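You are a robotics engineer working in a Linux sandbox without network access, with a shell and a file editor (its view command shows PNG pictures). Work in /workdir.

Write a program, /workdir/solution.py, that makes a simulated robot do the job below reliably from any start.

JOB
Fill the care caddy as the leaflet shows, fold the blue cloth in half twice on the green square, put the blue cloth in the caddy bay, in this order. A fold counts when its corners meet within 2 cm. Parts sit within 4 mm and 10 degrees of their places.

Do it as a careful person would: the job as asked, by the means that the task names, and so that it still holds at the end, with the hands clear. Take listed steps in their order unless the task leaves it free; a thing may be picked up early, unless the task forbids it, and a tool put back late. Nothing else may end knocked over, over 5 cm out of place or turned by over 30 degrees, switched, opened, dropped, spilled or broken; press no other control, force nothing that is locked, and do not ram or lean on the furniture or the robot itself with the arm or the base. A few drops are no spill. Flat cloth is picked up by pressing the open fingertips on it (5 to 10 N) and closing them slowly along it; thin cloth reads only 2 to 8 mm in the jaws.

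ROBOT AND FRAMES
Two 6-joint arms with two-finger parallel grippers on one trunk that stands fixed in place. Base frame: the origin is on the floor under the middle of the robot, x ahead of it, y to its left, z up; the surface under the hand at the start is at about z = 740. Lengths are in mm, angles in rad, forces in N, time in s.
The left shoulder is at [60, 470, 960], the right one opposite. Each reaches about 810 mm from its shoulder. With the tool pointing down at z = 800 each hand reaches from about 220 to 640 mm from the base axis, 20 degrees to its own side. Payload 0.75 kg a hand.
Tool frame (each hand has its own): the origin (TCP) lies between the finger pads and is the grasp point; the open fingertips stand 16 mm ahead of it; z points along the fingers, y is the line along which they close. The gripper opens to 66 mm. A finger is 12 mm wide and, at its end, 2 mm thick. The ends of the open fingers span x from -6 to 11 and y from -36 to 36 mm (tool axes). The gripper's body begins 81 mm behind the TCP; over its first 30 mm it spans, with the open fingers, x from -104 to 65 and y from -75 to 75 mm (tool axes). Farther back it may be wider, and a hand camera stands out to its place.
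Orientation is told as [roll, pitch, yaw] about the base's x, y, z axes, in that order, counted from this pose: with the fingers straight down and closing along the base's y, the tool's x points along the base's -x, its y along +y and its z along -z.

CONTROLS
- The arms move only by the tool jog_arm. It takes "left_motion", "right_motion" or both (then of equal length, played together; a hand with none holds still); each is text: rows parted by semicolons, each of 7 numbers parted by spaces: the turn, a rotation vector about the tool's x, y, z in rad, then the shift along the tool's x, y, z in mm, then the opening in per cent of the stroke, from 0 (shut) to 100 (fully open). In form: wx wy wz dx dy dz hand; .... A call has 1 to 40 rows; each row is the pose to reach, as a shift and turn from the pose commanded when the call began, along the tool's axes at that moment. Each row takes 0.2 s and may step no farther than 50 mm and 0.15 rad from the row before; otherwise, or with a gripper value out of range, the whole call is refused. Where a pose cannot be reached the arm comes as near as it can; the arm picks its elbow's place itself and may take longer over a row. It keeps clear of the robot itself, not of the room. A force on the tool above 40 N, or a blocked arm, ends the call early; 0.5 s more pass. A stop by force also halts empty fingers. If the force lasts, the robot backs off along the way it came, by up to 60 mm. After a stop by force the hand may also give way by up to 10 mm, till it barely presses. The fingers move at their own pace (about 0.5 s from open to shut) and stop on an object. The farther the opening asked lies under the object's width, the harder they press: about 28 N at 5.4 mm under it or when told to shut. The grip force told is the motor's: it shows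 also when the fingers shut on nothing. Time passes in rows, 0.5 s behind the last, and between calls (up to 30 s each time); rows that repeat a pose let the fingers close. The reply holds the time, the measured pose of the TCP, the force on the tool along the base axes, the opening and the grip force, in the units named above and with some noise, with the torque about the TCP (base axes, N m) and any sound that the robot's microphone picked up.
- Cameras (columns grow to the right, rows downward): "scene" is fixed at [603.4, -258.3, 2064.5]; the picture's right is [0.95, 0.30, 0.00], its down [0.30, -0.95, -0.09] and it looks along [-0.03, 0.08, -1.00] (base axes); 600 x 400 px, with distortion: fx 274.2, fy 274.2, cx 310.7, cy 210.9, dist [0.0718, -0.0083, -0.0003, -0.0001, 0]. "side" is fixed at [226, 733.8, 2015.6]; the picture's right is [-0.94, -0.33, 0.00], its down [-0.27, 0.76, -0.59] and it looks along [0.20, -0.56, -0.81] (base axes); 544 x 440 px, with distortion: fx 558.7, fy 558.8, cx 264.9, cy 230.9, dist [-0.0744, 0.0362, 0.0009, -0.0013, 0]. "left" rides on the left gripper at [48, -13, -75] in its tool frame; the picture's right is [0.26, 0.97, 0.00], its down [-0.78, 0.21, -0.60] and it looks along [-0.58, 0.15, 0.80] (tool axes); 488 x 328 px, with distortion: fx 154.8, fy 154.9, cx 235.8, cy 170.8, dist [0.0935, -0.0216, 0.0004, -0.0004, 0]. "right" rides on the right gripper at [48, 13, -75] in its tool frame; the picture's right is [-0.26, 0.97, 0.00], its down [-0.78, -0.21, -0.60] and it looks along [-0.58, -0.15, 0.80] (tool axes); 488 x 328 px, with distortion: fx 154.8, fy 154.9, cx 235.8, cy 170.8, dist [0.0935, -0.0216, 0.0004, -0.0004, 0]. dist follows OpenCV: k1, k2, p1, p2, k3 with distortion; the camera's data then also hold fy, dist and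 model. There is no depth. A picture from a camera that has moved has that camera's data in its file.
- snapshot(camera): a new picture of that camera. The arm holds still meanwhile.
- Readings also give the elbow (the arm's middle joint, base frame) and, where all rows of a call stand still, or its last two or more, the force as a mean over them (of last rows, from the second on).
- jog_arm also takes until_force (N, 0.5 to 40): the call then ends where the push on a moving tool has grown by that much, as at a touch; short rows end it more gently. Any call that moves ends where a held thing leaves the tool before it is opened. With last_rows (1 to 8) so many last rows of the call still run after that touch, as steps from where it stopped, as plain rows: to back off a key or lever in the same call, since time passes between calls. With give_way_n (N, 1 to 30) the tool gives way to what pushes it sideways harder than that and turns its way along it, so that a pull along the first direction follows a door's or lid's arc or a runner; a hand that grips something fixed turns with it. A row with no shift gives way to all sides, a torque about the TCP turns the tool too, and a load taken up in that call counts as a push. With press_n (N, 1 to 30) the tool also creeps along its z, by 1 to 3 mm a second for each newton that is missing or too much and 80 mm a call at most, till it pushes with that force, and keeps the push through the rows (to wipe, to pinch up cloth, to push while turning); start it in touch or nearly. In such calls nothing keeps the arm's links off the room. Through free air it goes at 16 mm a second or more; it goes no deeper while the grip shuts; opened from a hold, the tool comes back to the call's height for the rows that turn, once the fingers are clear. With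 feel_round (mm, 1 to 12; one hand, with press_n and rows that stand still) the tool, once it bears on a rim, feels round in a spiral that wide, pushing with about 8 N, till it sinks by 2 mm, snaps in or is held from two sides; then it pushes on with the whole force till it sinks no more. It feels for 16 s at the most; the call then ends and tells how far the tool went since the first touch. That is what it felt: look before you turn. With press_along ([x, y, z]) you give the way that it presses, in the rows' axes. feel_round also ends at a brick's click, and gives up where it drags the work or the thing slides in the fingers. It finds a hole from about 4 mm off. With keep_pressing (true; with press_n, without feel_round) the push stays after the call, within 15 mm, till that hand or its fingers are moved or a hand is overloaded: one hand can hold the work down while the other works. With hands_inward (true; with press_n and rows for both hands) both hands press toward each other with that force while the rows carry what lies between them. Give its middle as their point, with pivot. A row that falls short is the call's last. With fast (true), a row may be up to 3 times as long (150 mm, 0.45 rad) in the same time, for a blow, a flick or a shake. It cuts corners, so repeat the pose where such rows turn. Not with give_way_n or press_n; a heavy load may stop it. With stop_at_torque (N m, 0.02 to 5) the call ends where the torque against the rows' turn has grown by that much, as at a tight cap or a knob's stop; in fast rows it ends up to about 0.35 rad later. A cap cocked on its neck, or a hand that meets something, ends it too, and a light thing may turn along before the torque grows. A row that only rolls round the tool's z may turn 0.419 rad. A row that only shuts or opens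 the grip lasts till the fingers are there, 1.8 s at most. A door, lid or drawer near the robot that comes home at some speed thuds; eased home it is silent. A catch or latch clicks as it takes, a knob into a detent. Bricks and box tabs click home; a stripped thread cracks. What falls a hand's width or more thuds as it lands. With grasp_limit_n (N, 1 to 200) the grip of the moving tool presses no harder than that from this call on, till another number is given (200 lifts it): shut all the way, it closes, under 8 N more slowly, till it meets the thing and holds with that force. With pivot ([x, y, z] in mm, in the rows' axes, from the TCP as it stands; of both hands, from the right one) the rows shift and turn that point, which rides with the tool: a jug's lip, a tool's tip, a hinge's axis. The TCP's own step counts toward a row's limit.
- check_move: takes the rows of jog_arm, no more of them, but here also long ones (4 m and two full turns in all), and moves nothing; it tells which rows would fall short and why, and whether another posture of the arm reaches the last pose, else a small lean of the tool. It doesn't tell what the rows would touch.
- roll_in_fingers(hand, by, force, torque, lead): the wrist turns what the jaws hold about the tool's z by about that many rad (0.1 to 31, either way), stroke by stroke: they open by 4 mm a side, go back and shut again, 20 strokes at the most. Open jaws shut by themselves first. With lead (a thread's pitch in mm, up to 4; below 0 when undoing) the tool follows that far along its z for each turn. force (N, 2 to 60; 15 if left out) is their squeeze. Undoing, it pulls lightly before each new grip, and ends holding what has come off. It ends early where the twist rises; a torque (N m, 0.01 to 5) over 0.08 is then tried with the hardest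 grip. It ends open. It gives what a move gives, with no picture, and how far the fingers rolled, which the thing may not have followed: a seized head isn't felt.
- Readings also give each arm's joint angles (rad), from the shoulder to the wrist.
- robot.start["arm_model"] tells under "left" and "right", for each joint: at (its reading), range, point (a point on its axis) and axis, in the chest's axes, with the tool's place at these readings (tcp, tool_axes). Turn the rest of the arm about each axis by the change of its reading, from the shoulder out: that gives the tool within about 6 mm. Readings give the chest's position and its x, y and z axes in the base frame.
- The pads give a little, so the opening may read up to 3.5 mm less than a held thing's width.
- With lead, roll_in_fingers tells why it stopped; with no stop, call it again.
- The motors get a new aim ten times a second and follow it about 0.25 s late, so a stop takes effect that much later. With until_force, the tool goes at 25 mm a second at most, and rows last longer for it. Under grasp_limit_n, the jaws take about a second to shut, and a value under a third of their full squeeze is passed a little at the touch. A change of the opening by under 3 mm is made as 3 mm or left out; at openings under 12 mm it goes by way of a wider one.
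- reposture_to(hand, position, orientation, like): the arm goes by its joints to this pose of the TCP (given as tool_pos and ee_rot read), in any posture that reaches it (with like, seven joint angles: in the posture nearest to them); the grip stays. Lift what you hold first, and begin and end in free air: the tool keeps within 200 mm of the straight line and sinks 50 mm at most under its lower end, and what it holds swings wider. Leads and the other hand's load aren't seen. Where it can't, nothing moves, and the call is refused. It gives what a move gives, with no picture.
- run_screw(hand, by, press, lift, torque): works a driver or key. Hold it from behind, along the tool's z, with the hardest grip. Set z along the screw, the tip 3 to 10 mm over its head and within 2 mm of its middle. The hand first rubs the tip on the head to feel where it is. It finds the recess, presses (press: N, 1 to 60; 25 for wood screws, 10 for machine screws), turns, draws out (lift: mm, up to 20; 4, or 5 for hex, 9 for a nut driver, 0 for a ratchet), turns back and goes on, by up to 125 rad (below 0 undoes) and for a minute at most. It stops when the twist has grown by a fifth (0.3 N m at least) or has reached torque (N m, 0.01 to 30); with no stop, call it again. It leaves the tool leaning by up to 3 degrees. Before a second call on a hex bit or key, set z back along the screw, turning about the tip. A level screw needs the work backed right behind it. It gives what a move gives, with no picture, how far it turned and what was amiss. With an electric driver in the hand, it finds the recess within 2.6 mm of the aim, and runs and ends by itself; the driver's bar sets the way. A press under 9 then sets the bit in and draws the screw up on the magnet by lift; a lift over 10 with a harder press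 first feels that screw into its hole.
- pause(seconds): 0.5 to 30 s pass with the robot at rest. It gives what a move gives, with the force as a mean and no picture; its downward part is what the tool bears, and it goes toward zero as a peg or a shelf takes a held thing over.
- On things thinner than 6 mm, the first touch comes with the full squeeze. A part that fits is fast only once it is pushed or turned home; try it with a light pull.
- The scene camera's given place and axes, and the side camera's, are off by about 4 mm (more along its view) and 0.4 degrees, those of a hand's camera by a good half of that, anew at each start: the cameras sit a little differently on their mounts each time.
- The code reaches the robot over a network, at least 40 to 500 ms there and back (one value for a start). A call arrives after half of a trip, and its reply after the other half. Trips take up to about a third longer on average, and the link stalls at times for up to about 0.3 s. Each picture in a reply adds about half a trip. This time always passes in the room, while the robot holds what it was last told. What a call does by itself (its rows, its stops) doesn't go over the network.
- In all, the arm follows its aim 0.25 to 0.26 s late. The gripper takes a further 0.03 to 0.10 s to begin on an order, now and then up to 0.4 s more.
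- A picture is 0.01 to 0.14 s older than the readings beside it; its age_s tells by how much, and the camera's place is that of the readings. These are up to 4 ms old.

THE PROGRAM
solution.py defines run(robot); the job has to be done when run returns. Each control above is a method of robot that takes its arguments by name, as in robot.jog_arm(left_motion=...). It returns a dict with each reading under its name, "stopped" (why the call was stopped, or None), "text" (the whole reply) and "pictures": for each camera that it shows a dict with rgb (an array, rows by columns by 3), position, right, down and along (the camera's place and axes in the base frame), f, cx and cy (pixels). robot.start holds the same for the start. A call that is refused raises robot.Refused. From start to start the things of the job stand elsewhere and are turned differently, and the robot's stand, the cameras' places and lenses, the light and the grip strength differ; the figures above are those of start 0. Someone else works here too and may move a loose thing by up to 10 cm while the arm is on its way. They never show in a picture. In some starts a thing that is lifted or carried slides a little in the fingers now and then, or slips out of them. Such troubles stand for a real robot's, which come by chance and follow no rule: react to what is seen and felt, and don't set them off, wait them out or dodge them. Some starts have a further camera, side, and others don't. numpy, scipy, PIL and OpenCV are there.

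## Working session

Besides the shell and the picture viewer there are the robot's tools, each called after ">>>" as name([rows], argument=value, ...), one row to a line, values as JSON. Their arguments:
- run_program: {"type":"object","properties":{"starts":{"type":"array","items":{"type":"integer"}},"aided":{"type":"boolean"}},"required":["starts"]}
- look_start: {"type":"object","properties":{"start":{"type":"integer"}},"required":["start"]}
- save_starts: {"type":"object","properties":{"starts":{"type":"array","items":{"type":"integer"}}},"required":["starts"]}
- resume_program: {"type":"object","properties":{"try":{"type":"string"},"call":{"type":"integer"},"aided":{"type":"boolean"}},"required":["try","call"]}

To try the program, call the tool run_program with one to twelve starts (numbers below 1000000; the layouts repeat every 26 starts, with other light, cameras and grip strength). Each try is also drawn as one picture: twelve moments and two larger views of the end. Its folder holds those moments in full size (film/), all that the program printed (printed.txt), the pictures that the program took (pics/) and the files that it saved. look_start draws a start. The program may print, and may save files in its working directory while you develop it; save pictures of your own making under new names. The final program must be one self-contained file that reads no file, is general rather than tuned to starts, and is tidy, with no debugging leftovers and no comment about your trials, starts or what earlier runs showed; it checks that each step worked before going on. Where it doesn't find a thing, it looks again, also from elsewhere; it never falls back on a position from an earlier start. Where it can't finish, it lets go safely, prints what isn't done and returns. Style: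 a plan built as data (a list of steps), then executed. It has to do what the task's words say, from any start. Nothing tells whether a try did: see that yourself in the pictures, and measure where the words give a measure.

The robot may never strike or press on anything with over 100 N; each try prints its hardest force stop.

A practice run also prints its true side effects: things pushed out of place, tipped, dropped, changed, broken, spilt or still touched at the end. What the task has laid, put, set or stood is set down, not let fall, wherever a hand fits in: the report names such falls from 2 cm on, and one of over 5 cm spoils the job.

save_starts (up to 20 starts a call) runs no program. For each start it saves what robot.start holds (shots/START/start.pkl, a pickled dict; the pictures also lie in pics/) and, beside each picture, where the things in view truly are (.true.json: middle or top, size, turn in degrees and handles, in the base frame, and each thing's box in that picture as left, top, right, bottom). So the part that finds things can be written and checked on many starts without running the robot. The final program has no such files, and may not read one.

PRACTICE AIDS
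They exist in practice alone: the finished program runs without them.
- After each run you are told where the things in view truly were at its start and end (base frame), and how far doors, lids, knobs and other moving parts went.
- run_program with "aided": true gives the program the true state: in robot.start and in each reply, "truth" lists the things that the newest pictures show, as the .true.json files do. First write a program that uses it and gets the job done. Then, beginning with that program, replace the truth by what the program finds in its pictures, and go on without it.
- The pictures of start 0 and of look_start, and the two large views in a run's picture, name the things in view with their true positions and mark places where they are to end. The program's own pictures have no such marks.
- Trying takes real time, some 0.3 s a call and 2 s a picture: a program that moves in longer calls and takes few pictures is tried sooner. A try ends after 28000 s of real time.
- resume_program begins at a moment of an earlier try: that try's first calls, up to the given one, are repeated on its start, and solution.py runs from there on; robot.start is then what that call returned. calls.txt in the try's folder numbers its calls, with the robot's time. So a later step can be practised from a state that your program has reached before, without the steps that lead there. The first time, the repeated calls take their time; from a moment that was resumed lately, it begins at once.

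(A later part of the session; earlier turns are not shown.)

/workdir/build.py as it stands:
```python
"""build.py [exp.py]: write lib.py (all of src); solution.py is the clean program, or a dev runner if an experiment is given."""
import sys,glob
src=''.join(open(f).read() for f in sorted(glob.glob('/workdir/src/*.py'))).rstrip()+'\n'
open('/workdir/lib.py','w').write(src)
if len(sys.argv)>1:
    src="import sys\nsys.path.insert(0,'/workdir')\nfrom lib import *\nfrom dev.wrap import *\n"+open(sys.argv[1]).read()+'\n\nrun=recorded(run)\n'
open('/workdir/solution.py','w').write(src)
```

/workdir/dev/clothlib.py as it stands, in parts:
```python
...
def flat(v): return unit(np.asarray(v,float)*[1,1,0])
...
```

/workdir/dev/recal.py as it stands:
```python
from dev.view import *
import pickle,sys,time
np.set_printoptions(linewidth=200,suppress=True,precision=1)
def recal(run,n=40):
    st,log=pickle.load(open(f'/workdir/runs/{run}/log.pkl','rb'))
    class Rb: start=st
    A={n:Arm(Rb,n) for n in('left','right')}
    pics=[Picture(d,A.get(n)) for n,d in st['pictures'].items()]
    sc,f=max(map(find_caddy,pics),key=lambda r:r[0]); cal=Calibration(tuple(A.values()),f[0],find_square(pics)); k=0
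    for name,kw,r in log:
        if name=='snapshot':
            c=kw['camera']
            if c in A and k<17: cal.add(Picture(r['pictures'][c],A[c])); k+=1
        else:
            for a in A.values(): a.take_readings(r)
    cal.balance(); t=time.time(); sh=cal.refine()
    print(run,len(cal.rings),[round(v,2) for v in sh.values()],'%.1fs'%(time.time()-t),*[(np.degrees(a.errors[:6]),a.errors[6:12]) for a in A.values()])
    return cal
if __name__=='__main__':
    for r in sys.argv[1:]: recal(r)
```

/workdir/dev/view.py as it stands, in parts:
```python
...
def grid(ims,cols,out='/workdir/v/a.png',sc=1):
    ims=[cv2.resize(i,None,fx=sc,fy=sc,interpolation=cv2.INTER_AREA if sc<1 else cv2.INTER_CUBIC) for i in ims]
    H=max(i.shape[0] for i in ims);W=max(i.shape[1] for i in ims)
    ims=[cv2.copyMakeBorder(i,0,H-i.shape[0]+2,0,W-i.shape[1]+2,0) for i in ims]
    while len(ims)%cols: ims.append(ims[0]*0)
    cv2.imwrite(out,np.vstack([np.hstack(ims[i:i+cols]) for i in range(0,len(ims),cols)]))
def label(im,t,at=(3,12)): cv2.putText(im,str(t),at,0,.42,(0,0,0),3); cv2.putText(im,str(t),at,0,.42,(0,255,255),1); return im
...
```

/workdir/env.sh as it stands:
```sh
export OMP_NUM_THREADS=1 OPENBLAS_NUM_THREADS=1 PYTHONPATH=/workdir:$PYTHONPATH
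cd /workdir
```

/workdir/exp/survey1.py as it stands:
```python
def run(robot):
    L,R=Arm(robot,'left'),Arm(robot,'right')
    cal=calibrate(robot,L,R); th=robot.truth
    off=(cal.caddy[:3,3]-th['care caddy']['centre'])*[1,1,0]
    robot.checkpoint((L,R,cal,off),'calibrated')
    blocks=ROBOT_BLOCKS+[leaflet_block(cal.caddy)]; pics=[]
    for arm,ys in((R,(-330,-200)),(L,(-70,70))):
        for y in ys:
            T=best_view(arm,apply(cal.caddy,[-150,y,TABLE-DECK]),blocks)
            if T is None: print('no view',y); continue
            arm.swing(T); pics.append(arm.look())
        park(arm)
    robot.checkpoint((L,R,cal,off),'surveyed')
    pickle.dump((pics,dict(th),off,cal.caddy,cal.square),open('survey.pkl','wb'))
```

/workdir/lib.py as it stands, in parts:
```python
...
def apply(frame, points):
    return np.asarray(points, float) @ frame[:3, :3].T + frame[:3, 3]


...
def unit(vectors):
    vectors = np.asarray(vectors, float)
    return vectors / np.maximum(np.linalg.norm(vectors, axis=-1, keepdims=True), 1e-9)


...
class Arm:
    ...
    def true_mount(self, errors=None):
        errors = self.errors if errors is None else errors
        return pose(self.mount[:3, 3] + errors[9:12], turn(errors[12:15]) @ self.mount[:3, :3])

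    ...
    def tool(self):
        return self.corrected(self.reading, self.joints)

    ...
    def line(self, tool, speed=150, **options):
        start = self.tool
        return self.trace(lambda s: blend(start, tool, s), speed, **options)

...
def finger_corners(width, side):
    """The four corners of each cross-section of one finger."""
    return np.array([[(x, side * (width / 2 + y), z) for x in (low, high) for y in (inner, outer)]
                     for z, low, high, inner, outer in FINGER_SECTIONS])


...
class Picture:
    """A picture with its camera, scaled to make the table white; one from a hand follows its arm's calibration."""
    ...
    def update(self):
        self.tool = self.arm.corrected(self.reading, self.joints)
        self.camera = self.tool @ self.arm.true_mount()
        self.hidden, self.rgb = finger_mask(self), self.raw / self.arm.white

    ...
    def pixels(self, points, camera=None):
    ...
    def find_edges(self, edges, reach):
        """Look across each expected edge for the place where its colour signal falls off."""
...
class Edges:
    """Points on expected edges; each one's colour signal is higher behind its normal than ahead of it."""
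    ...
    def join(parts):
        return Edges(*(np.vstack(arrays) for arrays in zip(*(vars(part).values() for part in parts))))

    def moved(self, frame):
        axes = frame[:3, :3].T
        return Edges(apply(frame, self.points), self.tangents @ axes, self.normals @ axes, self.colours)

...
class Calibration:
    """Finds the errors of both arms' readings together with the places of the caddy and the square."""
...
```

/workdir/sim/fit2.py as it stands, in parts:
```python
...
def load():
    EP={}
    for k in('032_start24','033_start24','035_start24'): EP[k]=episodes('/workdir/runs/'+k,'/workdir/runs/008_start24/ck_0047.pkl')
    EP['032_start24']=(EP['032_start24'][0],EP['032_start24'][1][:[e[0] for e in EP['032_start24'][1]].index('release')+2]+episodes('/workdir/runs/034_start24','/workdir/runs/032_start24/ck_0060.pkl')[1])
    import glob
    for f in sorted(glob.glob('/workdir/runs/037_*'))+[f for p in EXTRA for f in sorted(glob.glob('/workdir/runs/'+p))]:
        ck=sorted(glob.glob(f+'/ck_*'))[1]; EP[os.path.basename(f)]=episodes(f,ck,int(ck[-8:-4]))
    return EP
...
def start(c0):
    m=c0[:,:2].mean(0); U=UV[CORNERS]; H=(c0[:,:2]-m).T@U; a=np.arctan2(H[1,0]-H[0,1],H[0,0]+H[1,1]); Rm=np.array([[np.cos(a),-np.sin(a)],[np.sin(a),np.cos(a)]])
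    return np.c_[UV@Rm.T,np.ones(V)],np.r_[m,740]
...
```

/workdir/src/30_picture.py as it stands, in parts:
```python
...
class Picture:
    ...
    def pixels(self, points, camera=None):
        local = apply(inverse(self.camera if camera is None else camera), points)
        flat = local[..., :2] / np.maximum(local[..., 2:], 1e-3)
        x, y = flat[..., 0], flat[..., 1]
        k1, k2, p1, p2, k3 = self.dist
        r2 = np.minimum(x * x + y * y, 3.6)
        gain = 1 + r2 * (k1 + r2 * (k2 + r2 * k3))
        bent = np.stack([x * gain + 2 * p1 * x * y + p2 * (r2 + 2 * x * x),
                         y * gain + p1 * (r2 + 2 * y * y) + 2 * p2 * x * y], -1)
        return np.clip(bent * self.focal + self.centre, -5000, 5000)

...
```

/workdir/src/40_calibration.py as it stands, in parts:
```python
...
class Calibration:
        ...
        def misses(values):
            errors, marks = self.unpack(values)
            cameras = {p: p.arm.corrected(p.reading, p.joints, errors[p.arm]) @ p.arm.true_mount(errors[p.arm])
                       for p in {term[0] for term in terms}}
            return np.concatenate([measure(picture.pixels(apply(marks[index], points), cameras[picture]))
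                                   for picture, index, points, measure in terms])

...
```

View /workdir/v/a.png

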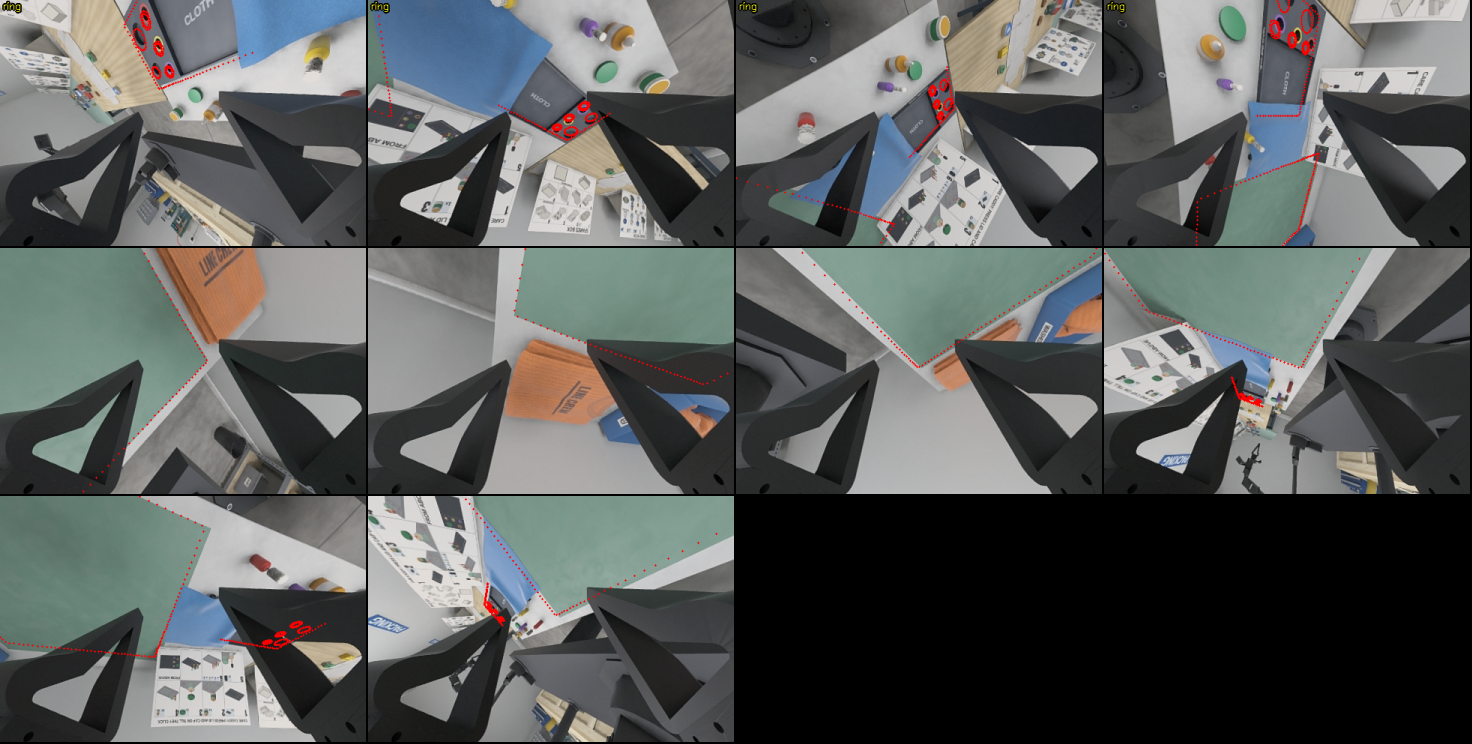

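```bash
cd /workdir; . env.sh; cat > v/t.py <<'E'
from dev.recal import *
import lib
orig=Calibration.solve
def solve(self,terms,tol,rounds=3):
    orig(self,terms,tol,rounds)
    a=self.arms[1]; out=[]
    for picture,index,points,measure in terms:
        if picture.arm is a:
            m=measure(picture.pixels(apply((self.caddy,self.square)[index],points)))
            if len(m): out.append('%d:%d/%.1f'%(index,len(m),np.median(abs(m))))
    print('%.1f'%tol,np.degrees(a.errors[:6]),self.values[-6:],' '.join(out))
Calibration.solve=solve
recal(sys.argv[1])
E
python v/t.py 039_start11 | tail -14 | cut -c1-330; python v/t.py 037_start5 | tail -14| cut -c1-330
```

```text
3.0 [-0.7  0.2  0.2  2.1  0.9  1.8] [ 2.2  0.6 -1.2  0.   0.   0. ] 0:6/0.3
3.0 [-0.7 -0.3 -0.2  0.9  2.1  3.1] [ 2.1  0.5 -1.3  0.   0.   0. ] 0:6/0.2 0:6/0.3
3.0 [-0.5 -0.2 -0.1  0.8  1.9  3.6] [ 2.   0.4 -1.4  0.   0.   0. ] 0:6/0.1 0:6/0.2 0:6/0.4
3.0 [-0.3  0.1 -0.2  0.6  1.4  3.6] [ 2.2  0.6 -1.2  0.   0.   0. ] 0:6/0.0 0:6/0.4 0:6/0.3 0:6/0.6
7.5 [-0.   0.  -0.5  0.3  1.3  3.2] [ 2.3  0.9 -0.9 -0.4 -0.1 -0.2] 1:3/3.5 1:8/6.9 1:18/3.0 1:30/0.3 1:15/0.5 1:43/0.4 1:34/0.9 1:13/2.5 1:29/0.9 0:6/0.6 0:6/0.8 0:6/1.0 0:6/1.0
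5.0 [-0.1  0.  -0.5  0.4  1.3  3.4] [ 2.4  1.  -0.9 -0.3 -0.1 -0.2] 1:4/3.6 1:7/10.2 1:20/2.7 1:35/0.5 1:15/0.2 1:47/0.3 1:38/0.8 1:21/2.5 1:34/0.7 0:6/0.5 0:6/1.4 0:6/0.9 0:6/0.9
3.5 [-0.1 -0.3 -0.3  0.3  1.2  3.3] [ 2.6  1.  -0.6 -0.4 -0.2 -0.2] 0:53/0.5 1:4/3.6 0:35/0.2 1:6/2.8 0:35/0.3 1:21/2.6 0:51/0.7 1:39/0.5 1:15/0.3 1:49/0.2 1:41/0.6 1:28/2.6 0:6/5.0 1:36/0.6 0:6/1.1 0:6/1.8 0:6/1.0 0:6/1.1
2.5 [-0.2 -0.2 -0.3  0.3  1.2  3.4] [ 2.5  1.  -0.7 -0.3 -0.1 -0.2] 0:53/0.4 1:3/3.3 0:36/0.1 1:5/2.4 0:36/0.2 1:22/2.7 0:33/0.4 1:39/0.4 1:15/0.2 1:50/0.2 1:43/0.5 1:28/2.3 0:7/0.6 1:36/0.5 0:6/0.8 0:6/1.4 0:6/0.8 0:6/0.6
1.8 [-0.2  0.1 -0.4  0.5  1.3  3.7] [ 2.3  0.8 -0.9 -0.4 -0.5  0.5] 1:4/2.8 1:4/1.6 1:7/0.9 1:4/0.2 0:6/0.4 0:6/0.5 0:6/0.7 0:6/0.4
1.2 [-0.1 -0.  -0.4  0.4  1.3  3.6] [ 2.4  0.9 -0.9 -0.4 -0.3 -0. ] 0:257/0.4 1:3/5.4 0:212/0.5 1:5/3.4 0:224/0.6 1:19/1.8 0:217/0.4 1:25/0.1 1:6/0.0 1:51/0.3 1:46/1.2 1:14/2.6 0:7/1.2 1:38/1.2 0:6/0.4 0:6/0.5 0:6/0.5 0:6/0.8
0.9 [-0.2 -0.  -0.4  0.4  1.2  3.5] [ 2.4  0.9 -0.8 -0.3 -0.1 -0.1] 0:259/0.4 1:1/2.0 0:212/0.5 1:3/0.3 0:231/0.5 1:20/2.1 0:220/0.4 1:41/1.2 1:6/0.1 1:53/0.3 1:45/1.2 1:19/0.4 0:8/0.6 1:37/0.9 0:6/0.5 0:6/0.7 0:6/0.6 0:6/0.9
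0.6 [-0.1 -0.  -0.3 -0.6  0.4  4.2] [ 2.2  0.8 -1.   0.  -0.5 -0.6] 1:2/0.2 1:2/0.2 1:4/0.5 1:6/0.2
0.4 [-0.2  0.4 -0.7 -0.6  0.4  4.2] [ 2.3  0.8 -0.9 -0.  -0.6 -0.5] 0:74/0.7 1:1/1.2 0:27/0.9 1:2/0.5 0:34/0.7 1:18/0.5 0:25/0.7 1:27/0.4 1:16/0.3 1:2/1.5 1:5/0.3 0:1/0.0 1:1/0.4
039_start11 11 [np.float64(0.88), np.float64(0.1)] 3.9s (array([ 1.6,  0.2, -0.4, -5.9,  0. , -2.5]), array([-3.8, -3. , -0.1,  5.6, -0.1, -2.6])) (array([-0.2,  0.4, -0.7, -0.6,  0.4,  4.2]), array([ 0.1,  2.5,  0.1, -1.1,  0.3, -1. ]))
3.0 [0. 0. 0. 0. 0. 0.] [-0.5  0.1 -0.   0.   0.   0. ] 
3.0 [-0.9 -0.1  0.1  3.9  0.5  2.2] [-0.4  0.3  0.2  0.   0.   0. ] 0:6/0.4
3.0 [-1.5 -0.1 -0.1  4.4  1.5  2.6] [-0.5  0.2  0.1  0.   0.   0. ] 0:6/0.2 0:6/0.6
3.0 [-1.5 -0.1 -0.1  4.4  1.5  2.6] [-0.6  0.1  0.   0.   0.   0. ] 0:6/0.2 0:6/1.0 0:6/1.1
7.5 [-1.3  0.2 -0.3  4.6  1.1  3. ] [-0.5  0.4 -0.  -0.5 -0.1 -0.2] 1:18/16.1 1:15/9.6 1:22/0.6 1:14/0.7 1:39/0.4 1:29/0.8 1:41/0.8 1:21/0.9 0:6/2.5 0:6/1.6 0:6/3.4
5.0 [-1.4 -0.  -0.1  4.6  1.2  2.8] [-0.5  0.3  0.1 -0.6 -0.  -0.1] 1:20/17.4 1:15/9.9 1:24/0.2 1:16/0.5 1:45/0.3 1:31/0.4 1:38/0.5 1:23/0.3 0:6/2.1 0:6/1.6 0:6/2.4
3.5 [-1.5 -0.  -0.2  4.5  1.5  2.6] [-0.5  0.2  0.1 -0.7 -0.2  0.4] 1:2/0.7 1:1/0.1 1:4/0.4 0:6/0.2 0:6/0.9 0:6/1.0
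2.5 [-1.4 -0.9  0.6  4.4  1.1  2.6] [-0.4  0.3  0.2 -0.8  0.  -0.1] 0:57/0.5 0:30/0.3 1:7/1.4 0:45/0.6 1:6/0.2 0:49/0.4 1:27/0.3 1:14/0.5 1:49/0.4 1:33/0.2 1:43/0.2 1:20/0.2 0:6/0.5 0:6/0.8 0:6/1.7
1.8 [-1.5  0.  -0.3  4.5  1.5  2.7] [-0.4  0.2  0.1 -0.8 -0.1  0.4] 1:2/0.4 1:1/0.0 1:5/0.2 0:6/0.2 0:6/0.5 0:6/0.9
1.2 [-1.3 -1.   0.7  4.4  1.2  2.7] [-0.4  0.3  0.2 -0.7  0.  -0. ] 0:270/0.6 0:140/0.6 1:9/0.6 0:156/0.4 1:6/0.2 0:214/0.5 1:33/0.3 1:15/0.6 1:50/0.3 1:34/0.4 1:28/0.1 1:22/0.3 0:6/0.9 0:6/0.5 0:6/1.2
0.9 [-1.5  0.2 -0.5  4.7  1.5  2.5] [-0.4  0.3  0.2 -0.5 -0.3 -0.3] 1:2/0.3 1:2/0.0 1:2/0.0 0:6/0.1 0:6/0.4 0:6/0.9
0.6 [-1.3 -0.7  0.2  4.5  1.3  2.5] [-0.4  0.3  0.1 -0.6 -0.1 -0. ] 0:269/0.6 0:145/0.6 1:10/0.2 0:160/0.3 1:6/0.2 0:215/0.5 1:33/0.4 1:15/0.5 1:49/0.3 1:25/0.1 1:17/0.2 1:20/0.2
0.4 [0.  0.2 0.2 3.6 0.8 1. ] [-0.5  0.   0.   0.3 -0.1  0.1] 1:3/0.1 1:1/0.1 1:1/0.0
037_start5 10 [np.float64(0.9), np.float64(0.42)] 4.8s (array([-0.7,  0.2, -0.3,  1.9,  1.5,  1.5]), array([ 0.9, -0.1, -0.8,  1.7, -0.2, -2.5])) (array([0. , 0.2, 0.2, 3.6, 0.8, 1. ]), array([-0.5,  0.2, -0. ,  0.1,  0. ,  0.1]))
```

```bash
cd /workdir; . env.sh; python - <<'E'
s=open('src/30_picture.py').read()
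s=s.replace("""        flat = local[..., :2] / np.maximum(local[..., 2:], 1e-3)
        x, y = flat[..., 0], flat[..., 1]
""","""        depth = np.maximum(local[..., 2], 0.05 * np.hypot(local[..., 0], local[..., 1]) + 1e-6)
        x, y = local[..., 0] / depth, local[..., 1] / depth
""").replace("return np.clip(bent * self.focal + self.centre, -5000, 5000)","return bent * self.focal + self.centre")
open('src/30_picture.py','w').write(s)
E
python build.py exp/survey1.py; python dev/recal.py 037_start5 037_start1 037_start18 037_start19 $(ls runs | grep ^039) | sed 's/np.float64//g; s/array//g' | cut -c1-200
```

```text
037_start5 10 [(0.89), (0.68)] 3.8s (([-0.8,  0.2, -0.3,  1.9,  1.5,  1.5]), ([ 0.5,  2.2, -0.8,  1.7, -0.2, -2.5])) (([-1.3, -0.8,  0.5,  4.4,  1.2,  2.6]), ([ 1.4, -2.7, -0.7, -2.5,  0.6,  7.5]))
037_start1 10 [(0.85), (0.75)] 4.4s (([ 1. ,  0.1,  0. , -4.8,  0.7,  0.2]), ([ 1.2, -3. ,  0.7,  3.8, -0.2, -0.9])) (([ 0.6,  0.1,  0.1, -1.6, -1.3, -3.4]), ([-1.5,  1.7,  0.9,  0.4,  2.4, -0. ]))
037_start18 11 [(0.85), (0.7)] 5.2s (([ 0.8,  0.2, -0.3, -1.5, -0.3, -8.2]), ([-1.1,  0.6, -1.2, -1.5, -0.1, -0.9])) (([-1.2, -0.8,  0.5,  2.7,  1.6, -1.6]), ([ 1.2, -0.7, -0.7,  1. , -1.7,  1.7]))
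037_start19 10 [(0.85), (0.85)] 5.0s (([-1.9, -0.2, -0.1,  5. ,  2.4, -1.2]), ([3.4, 2.8, 0.3, 0.3, 0.6, 2.1])) (([ 0.7,  0.2,  0.2, -0.6, -1.1,  3.6]), ([ 1.3, -3.2,  1.3,  2.5, -0.9, -0.1]))
039_start0 10 [(0.82), (0.74)] 4.0s (([ 0.5,  0.7, -1. , -2.1,  0.7,  2.9]), ([-0.2,  0.9, -1.9, -0.3, -1.9, -1. ])) (([-0.2, -0.2,  0.4,  1. , -1.2,  2.2]), ([ 1.1, -0.4,  0.4, -0.4, -0.4,  0.2]))
039_start11 11 [(0.88), (0.74)] 4.0s (([ 1.7,  0.2, -0.4, -5.9,  0. , -2.5]), ([-3.1, -2.9, -0. ,  5.5,  0.2, -2.7])) (([-0.3, -0.5,  0.2,  0.4,  1.1,  3.4]), ([ 0. ,  1.2, -0.8, -1.7, -1.8,  4. ]))
039_start16 11 [(0.85), (0.78)] 5.0s (([ 0.1,  0.1, -0.8,  0.2, -1.9, -0.2]), ([-0.1,  0.7, -3.6,  0.4,  1. ,  0.4])) (([ 0.2,  0.1,  0.2, -0.4, -4.1,  1. ]), ([-2.5, -1.5,  0.8, -1.2, -1.6, -1.1]))
039_start17 9 [(0.76), (0.78)] 4.6s (([-1.7, -0.1, -0.1,  4.2,  0.3,  2.3]), ([ 3.3,  1.9,  0.1,  0.3, -1.2,  2.3])) (([-0.1, -0.1, -0. ,  0.9, -2. , -2.6]), ([-1. , -1.8, -0.4, -0.8, -0.5,  2.1]))
039_start2 11 [(0.74), (0.72)] 5.3s (([-0.6,  0.1,  0.6,  0.1, -1.4,  0.5]), ([-0.2,  1.6,  3. , -2.6,  1. ,  1.4])) (([-1.9, -1.4,  1. ,  6.6, -1.6,  0.3]), ([-1.3, -3.6,  0.1, -0.1, -0.8,  0.8]))
039_start20 10 [(0.7), (0.8)] 4.7s (([ 0.9,  0.1, -0.1, -0.5, -0.7, -0.1]), ([-1.3,  3.2, -0.1,  1.4,  2. , -4.1])) (([-0.2,  0.5, -0.1, -0.9,  3.2, -5.4]), ([ 3.4, -1.4,  1.9,  1.4, -0.4, -2.5]))
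039_start22 11 [(0.85), (0.78)] 3.9s (([-0.5,  0.1, -0.2,  1.2, -0.3,  0.7]), ([ 1.2,  1.6, -0.3,  0.3, -1.3, -1.4])) (([ 1. ,  0.1,  0.3, -2.4, -2.6, -0.8]), ([-1.4, -1. ,  1.5,  3.4, -0.9, -3.2]))
039_start25 9 [(0.76), (0.72)] 5.0s (([ 0.7,  0.1,  0. , -1.8,  1. , -3.5]), ([ 2. , -0.7, -0.1,  2.2,  1.2,  1.3])) (([ 0. ,  0.1, -0. , -0.4,  1.4, -6.7]), ([-0.6, -2.1,  0.5, -2.4, -1.3, -2.2]))
039_start3 10 [(0.85), (0.8)] 5.1s (([ 0.1,  0.1,  0.1, -1. ,  0.9,  1.1]), ([ 1.6,  0.8,  0.4, -2.8,  0.8,  2.7])) (([ 0.6,  0.1, -0.2, -0.5, -1.4,  1.5]), ([-3.6, -2.6,  0. ,  1.1,  1.7, -1.9]))
039_start4 11 [(0.72), (0.64)] 4.6s (([ 0.1,  0.2, -0. , -2.3,  0.8, -3.1]), ([-1.1, -0.7, -0.4, -0.9,  1.5, -0.3])) (([ 0. ,  0.1, -0.2,  0.5,  0.3, -0.3]), ([-0.3,  0.2,  0.3,  3.9,  1.3, -3.7]))
039_start6 11 [(0.88), (0.83)] 4.8s (([ 1.5,  0.3, -0.5, -1.1, -2. , -0.4]), ([-3.9,  5.4, -0.2,  1.5, -0.8, -0.3])) (([-1. ,  0.1, -0.3,  1.3,  5. , -0.8]), ([ 4.3, -2.5, -0.4,  3.5,  0.3,  4. ]))
039_start9 11 [(0.86), (0.87)] 5.0s (([ 0.5,  0.2, -0.4, -0.5, -1.4,  0.7]), ([-0.8,  1.1, -0.3, -0.5, -0.1,  3. ])) (([-0.7, -0.6,  0.6,  1.6, -0.1,  4.1]), ([ 1.9, -0.7, -0.6,  0.1, -1. ,  1.8]))
```

```bash
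cd /workdir; . env.sh; cat > v/t.py <<'E'
from dev.recal import *
ims=[]
for run in('039_start11','039_start6'):
  cal=recal(run)
  for name,k in(('left',2),('right',4)):
    p=[p for p in cal.pictures if p.arm.name==name][k]
    im=cv2.resize(bgr(p,220,.5)[90:300,60:430],None,fx=2,fy=2,interpolation=cv2.INTER_CUBIC)
    for side in(-1,1):
        q=(p.pixels(apply(p.tool,finger_corners(p.width,side)))-[60,90]+.25)*2
        for j,col in enumerate([(0,0,255),(0,255,0),(255,0,0),(0,255,255)]): cv2.line(im,tuple(q[0,j].round().astype(int)),tuple(q[1,j].round().astype(int)),col,1)
    ims.append(label(im,run+name))
grid(ims,2)
E
python v/t.py >/dev/null
```

```text
(no output)
```

View /workdir/v/a.png

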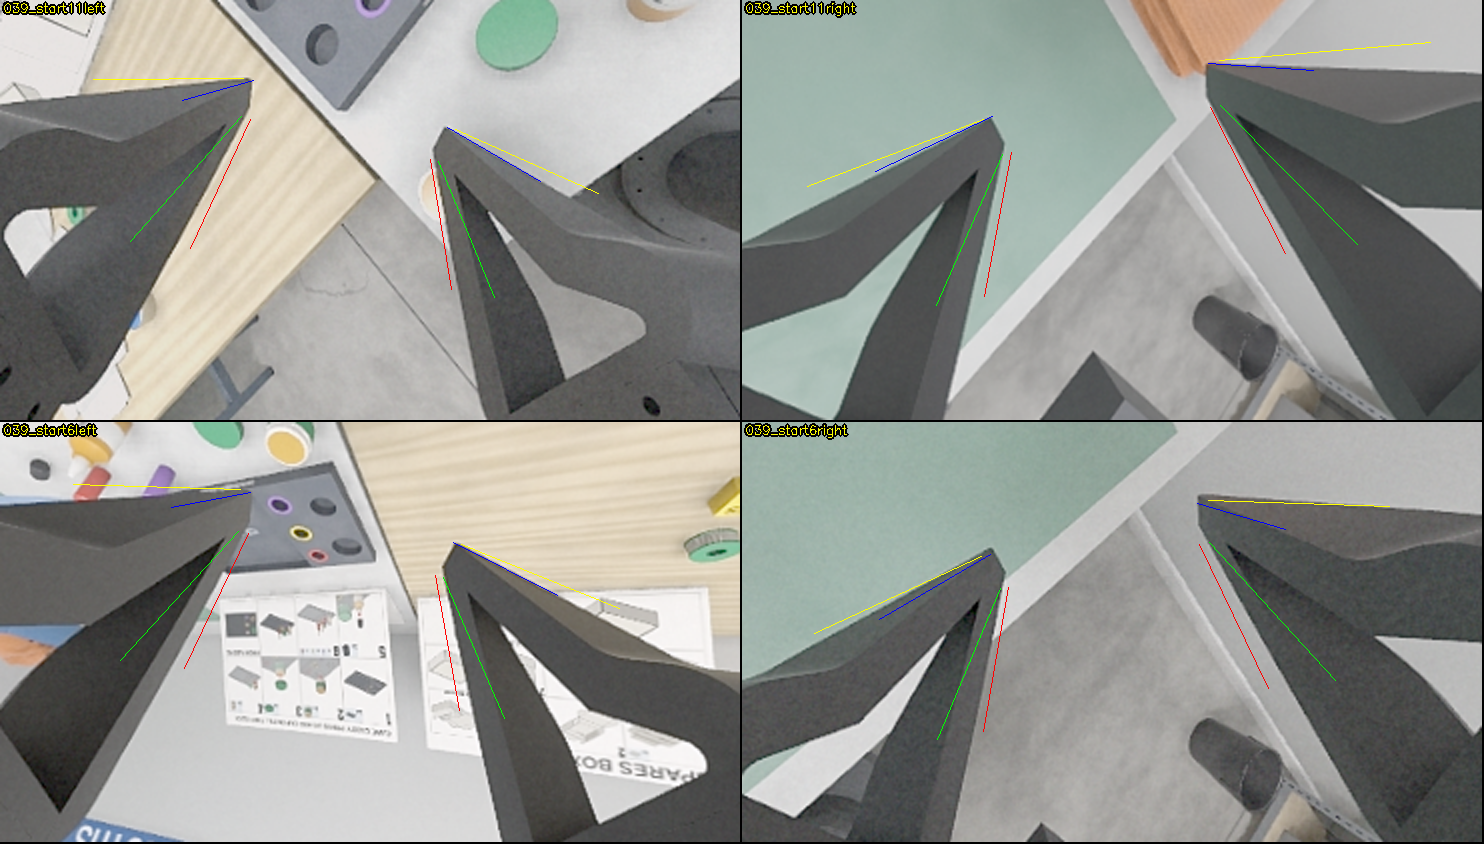

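```bash
cd /workdir; . env.sh; cat > v/fingers.py <<'E'
from dev.recal import *
import glob
data=[]
files=sorted(glob.glob('shots/*/start.pkl'))
for f in files:
    st=pickle.load(open(f,'rb'))
    class Rb: start=st
    for n in('left','right'):
        a=Arm(Rb,n); p=Picture(st['pictures'][n],a); p.hidden[:]=0; data.append(p)
g=np.array([9,3,21,14,-4,0,-15,1.]); Z=np.linspace(12,-40,14)
def edges(g,w):
    out=[]
    for side in(-1,1):
        for (x0,y0,x1,y1),nrm in zip(g.reshape(2,4),((1,.5,0),(-.3,-1,0))):
            a=np.array([x0,side*(w/2+y0),16]); b=np.array([x1,side*(w/2+y1),-28])
            out.append(Edges.of(a+(b-a)*((16-Z)/44)[:,None],unit(b-a),np.array(nrm)*[1,side,1],'dark'))
    return Edges.join(out)
M=np.zeros((len(data),6)); S=np.r_[2.5,2.5,2.5,np.radians([.25]*3)]
def cam(p,m): return p.tool@p.arm.true_mount(np.r_[np.zeros(9),m*S])
for reach in(8,6,4,3,2,2):
    H=[]
    for p,m in zip(data,M): p.camera=cam(p,m); H.append(p.find_edges(edges(g,p.width).moved(p.tool),reach))
    def res(k,g,m): p=data[k]; return H[k].misses(p.pixels(apply(p.tool,edges(g,p.width).points),cam(p,m)))
    n=len(data); N=np.eye(8+6*n); N[:8,:8]*=1e-3; b=np.r_[np.zeros(8),M.ravel()]; R=[]
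    for k in range(n):
        r=res(k,g,M[k]); J=np.array([res(k,g+1e-3*e[:8],M[k]+1e-3*e[8:])-r for e in np.eye(14)]).T/1e-3; R.append(r)
        w=2/(1+(r/(reach/4+np.median(abs(r))))**2); ix=np.r_[0:8,8+6*k:14+6*k]; N[np.ix_(ix,ix)]+=J.T@(w[:,None]*J); b[ix]+=J.T@(w*r)
    d=np.linalg.solve(N,b); g=g-d[:8]; M=M-d[8:].reshape(-1,6); print(reach,g,np.median(abs(np.concatenate(R))).round(2),len(np.concatenate(R))/n)
print('mount sd',(M*S).std(0).round(3),'mean L',(M[::2]*S).mean(0),'R',(M[1::2]*S).mean(0))
full=np.full((n,56),np.nan)
for k in range(n): full[k,H[k].found]=res(k,g,M[k])
np.set_printoptions(precision=2)
print(np.nanmedian(full[::2],0).reshape(4,-1)); print(np.nanmedian(full[1::2],0).reshape(4,-1)); print(g)
E
python v/fingers.py
```

```text
8 [  5.3  13.8  18.5  21.1  -4.9   1.6 -14.3   1.6] 3.49 50.13461538461539
6 [ 5.6 10.6 18.9 17.9  1.  -1.2 -9.8 -0.1] 0.96 50.42307692307692
4 [ 7.1  5.4 19.  16.5  4.6 -3.2 -8.6 -0.5] 0.56 50.46153846153846
3 [ 8.4  1.  18.9 16.   5.9 -3.9 -8.7 -0.3] 0.33 49.69230769230769
2 [ 9.3 -1.9 19.  15.1  6.8 -4.4 -8.7 -0.2] 0.21 47.73076923076923
2 [ 9.6 -2.8 19.1 14.6  6.9 -4.4 -8.9 -0.1] 0.14 47.59615384615385
mount sd [1.8 1.9 3.5 0.  0.  0. ] mean L [ 0.1  1.5 -0.5 -0.  -0.   0. ] R [-0.1 -1.4  0.5  0.   0.   0. ]
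[[ 0.07 -0.06  0.02  0.01 -0.08 -0.06 -0.   -0.04 -0.03 -0.03  0.03  0.05  0.31  0.28]
 [-0.48  0.53 -0.08 -0.06 -0.12 -0.09 -0.05 -0.03  0.   -0.    0.12  0.07  0.06  0.12]
 [ 0.24  0.05 -0.07 -0.1  -0.05 -0.02 -0.06 -0.01 -0.01  0.02  0.04  0.11  0.24 -1.24]
 [ 0.41  1.27 -0.03 -0.04  0.02  0.01 -0.04  0.02  0.   -0.   -0.04 -0.02 -0.    0.03]]
[[ 0.09 -0.06 -0.1  -0.11 -0.12 -0.05 -0.06  0.02  0.01  0.01  0.03  0.09  0.38 -1.19]
 [  nan  1.21 -0.04 -0.05 -0.07 -0.1  -0.   -0.05 -0.03 -0.01  0.01  0.04  0.03  0.04]
 [ 0.2   0.05  0.05 -0.03 -0.01  0.01  0.01  0.    0.03 -0.06  0.03  0.04  0.28 -0.7 ]
 [-0.67  0.47 -0.01 -0.03 -0.02 -0.02 -0.06  0.01  0.    0.01  0.05 -0.01  0.08  0.11]]
[ 9.57 -2.76 19.09 14.62  6.93 -4.44 -8.85 -0.13]/workdir/v/fingers.py:33: RuntimeWarning: All-NaN slice encountered
  print(np.nanmedian(full[::2],0).reshape(4,-1)); print(np.nanmedian(full[1::2],0).reshape(4,-1)); print(g)
```

```bash
cd /workdir; . env.sh; python - <<'E'
s=open('v/fingers.py').read()
s=s.replace("data.append(p)","data.append([p])").replace("g=np.array([9,3,21,14,-4,0,-15,1.]); Z=np.linspace(12,-40,14)","""for f in('model2.pkl','model16.pkl'):
    ps=pickle.load(open(f,'rb'))['open'][:4]
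    for p in ps: p.update(); p.hidden[:]=0
    data.append(ps)
g=np.array([9,2,19,14,0,0,-10,0.]); Z=np.linspace(4,-28,14)""")
a=s.index('for reach'); s=s[:a]+'''
for reach in(6,6,4,4,3,3,2,2,2,2,2,2):
    H=[]
    for ps,m in zip(data,M):
        for p in ps: p.camera=cam(p,m)
        H.append([p.find_edges(edges(g,p.width).moved(p.tool),reach) for p in ps])
    def res(k,g,m): return np.concatenate([h.misses(p.pixels(apply(p.tool,edges(g,p.width).points),cam(p,m))) for h,p in zip(H[k],data[k])])
    for it in range(3):
      n=len(data); N=np.eye(8+6*n); N[:8,:8]*=.05 if reach>3 else 1e-3; b=np.r_[np.zeros(8),M.ravel()]; R=[]
      for k in range(n):
        r=res(k,g,M[k]); J=np.array([res(k,g+1e-3*e[:8],M[k]+1e-3*e[8:])-r for e in np.eye(14)]).T/1e-3; R.append(r)
        w=(2 if reach<4 else .2)/(1+(r/(reach/4+np.median(abs(r))))**2); ix=np.r_[0:8,8+6*k:14+6*k]; N[np.ix_(ix,ix)]+=J.T@(w[:,None]*J); b[ix]+=J.T@(w*r)
      d=np.linalg.solve(N,b); g=g-d[:8]; M=M-d[8:].reshape(-1,6)
    print(reach,g,np.median(abs(np.concatenate(R))).round(2),len(np.concatenate(R))/n,[np.median(abs(r)).round(2) for r in R[-2:]])
np.set_printoptions(precision=2)
print('mount sd',(M*S).std(0).round(3),'mean L',(M[:-2:2]*S).mean(0),'R',(M[1:-2:2]*S).mean(0),M[-2:]*S,g)
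print(np.round(M[:16,:3]*2.5,1).T)
'''
open('v/fingers.py','w').write(s)
E
python v/fingers.py
```

```text
Traceback (most recent call last):
  File "/workdir/v/fingers.py", line 12, in <module>
    for p in ps: p.update(); p.hidden[:]=0
                 ~~~~~~~~^^
  File "/workdir/lib.py", line 411, in update
    self.hidden, self.rgb = finger_mask(self), self.raw / self.arm.white
                                               ^^^^^^^^
AttributeError: 'Picture' object has no attribute 'raw'
```

```bash
cd /workdir; . env.sh; sed -i 's/    for p in ps: p.update(); p.hidden\[:\]=0/    for p in ps: p.hidden=np.zeros(p.rgb.shape[:2],np.uint8)/' v/fingers.py; python v/fingers.py
```

```text
6 [  8.1   2.2  17.1  20.3  -1.6   0.2 -15.4   3.3] 0.19 55.2037037037037 [np.float64(0.22), np.float64(0.21)]
6 [  7.8   2.9  16.7  21.8  -0.4  -0.3 -16.1   4. ] 0.15 60.03703703703704 [np.float64(0.15), np.float64(0.15)]
4 [  7.8   2.9  16.9  21.4  -0.2  -0.4 -16.1   4. ] 0.14 59.96296296296296 [np.float64(0.13), np.float64(0.14)]
4 [  7.8   2.9  16.9  21.4  -0.2  -0.4 -16.    4. ] 0.14 59.870370370370374 [np.float64(0.13), np.float64(0.13)]
3 [  7.8   3.1  17.1  20.9  -0.8  -0.1 -16.4   4.2] 0.08 59.55555555555556 [np.float64(0.08), np.float64(0.11)]
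3 [  7.8   3.   17.1  20.8  -0.7  -0.1 -16.3   4.1] 0.08 59.425925925925924 [np.float64(0.08), np.float64(0.11)]
2 [  7.8   2.9  17.   20.9  -0.7  -0.2 -16.3   4.1] 0.08 59.092592592592595 [np.float64(0.08), np.float64(0.11)]
2 [  7.8   2.8  17.   20.9  -0.7  -0.2 -16.3   4.1] 0.08 59.092592592592595 [np.float64(0.08), np.float64(0.1)]
2 [  7.8   2.8  17.   20.9  -0.7  -0.2 -16.3   4.1] 0.08 59.03703703703704 [np.float64(0.08), np.float64(0.1)]
2 [  7.8   2.8  17.   20.9  -0.7  -0.2 -16.3   4.1] 0.08 59.074074074074076 [np.float64(0.08), np.float64(0.1)]
2 [  7.8   2.8  17.   20.9  -0.7  -0.2 -16.3   4.1] 0.08 59.03703703703704 [np.float64(0.07), np.float64(0.1)]
2 [  7.8   2.8  17.   20.9  -0.7  -0.2 -16.3   4.1] 0.08 59.074074074074076 [np.float64(0.08), np.float64(0.1)]
mount sd [1.79 1.36 3.38 0.   0.   0.  ] mean L [-0.01  0.17 -0.28  0.   -0.   -0.  ] R [ 0.07  0.14  0.47 -0.    0.    0.  ] [[-0.82 -0.22 -3.42  0.    0.    0.  ]
 [-0.87 -0.98 -1.67 -0.    0.    0.  ]] [  7.8    2.84  17.04  20.89  -0.67  -0.17 -16.33   4.14]
[[-0.1  0.5  3.1 -0.3  2.5 -1.4 -0.2 -1.2  0.4  1.6 -0.4  4.   0.7  0.9 -2.9 -2.1]
 [-3.2 -1.3  0.5  2.9 -0.5 -0.6 -1.3 -1.3 -0.2 -1.6 -1.9  2.7  0.3 -0.6 -0.2  0.4]
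 [-0.2  0.3 -4.1 -1.3 -3.8  9.5  0.4  1.6  1.3 -4.4 -2.7 -2.3 -1.5  0.2  7.   1.2]]
```

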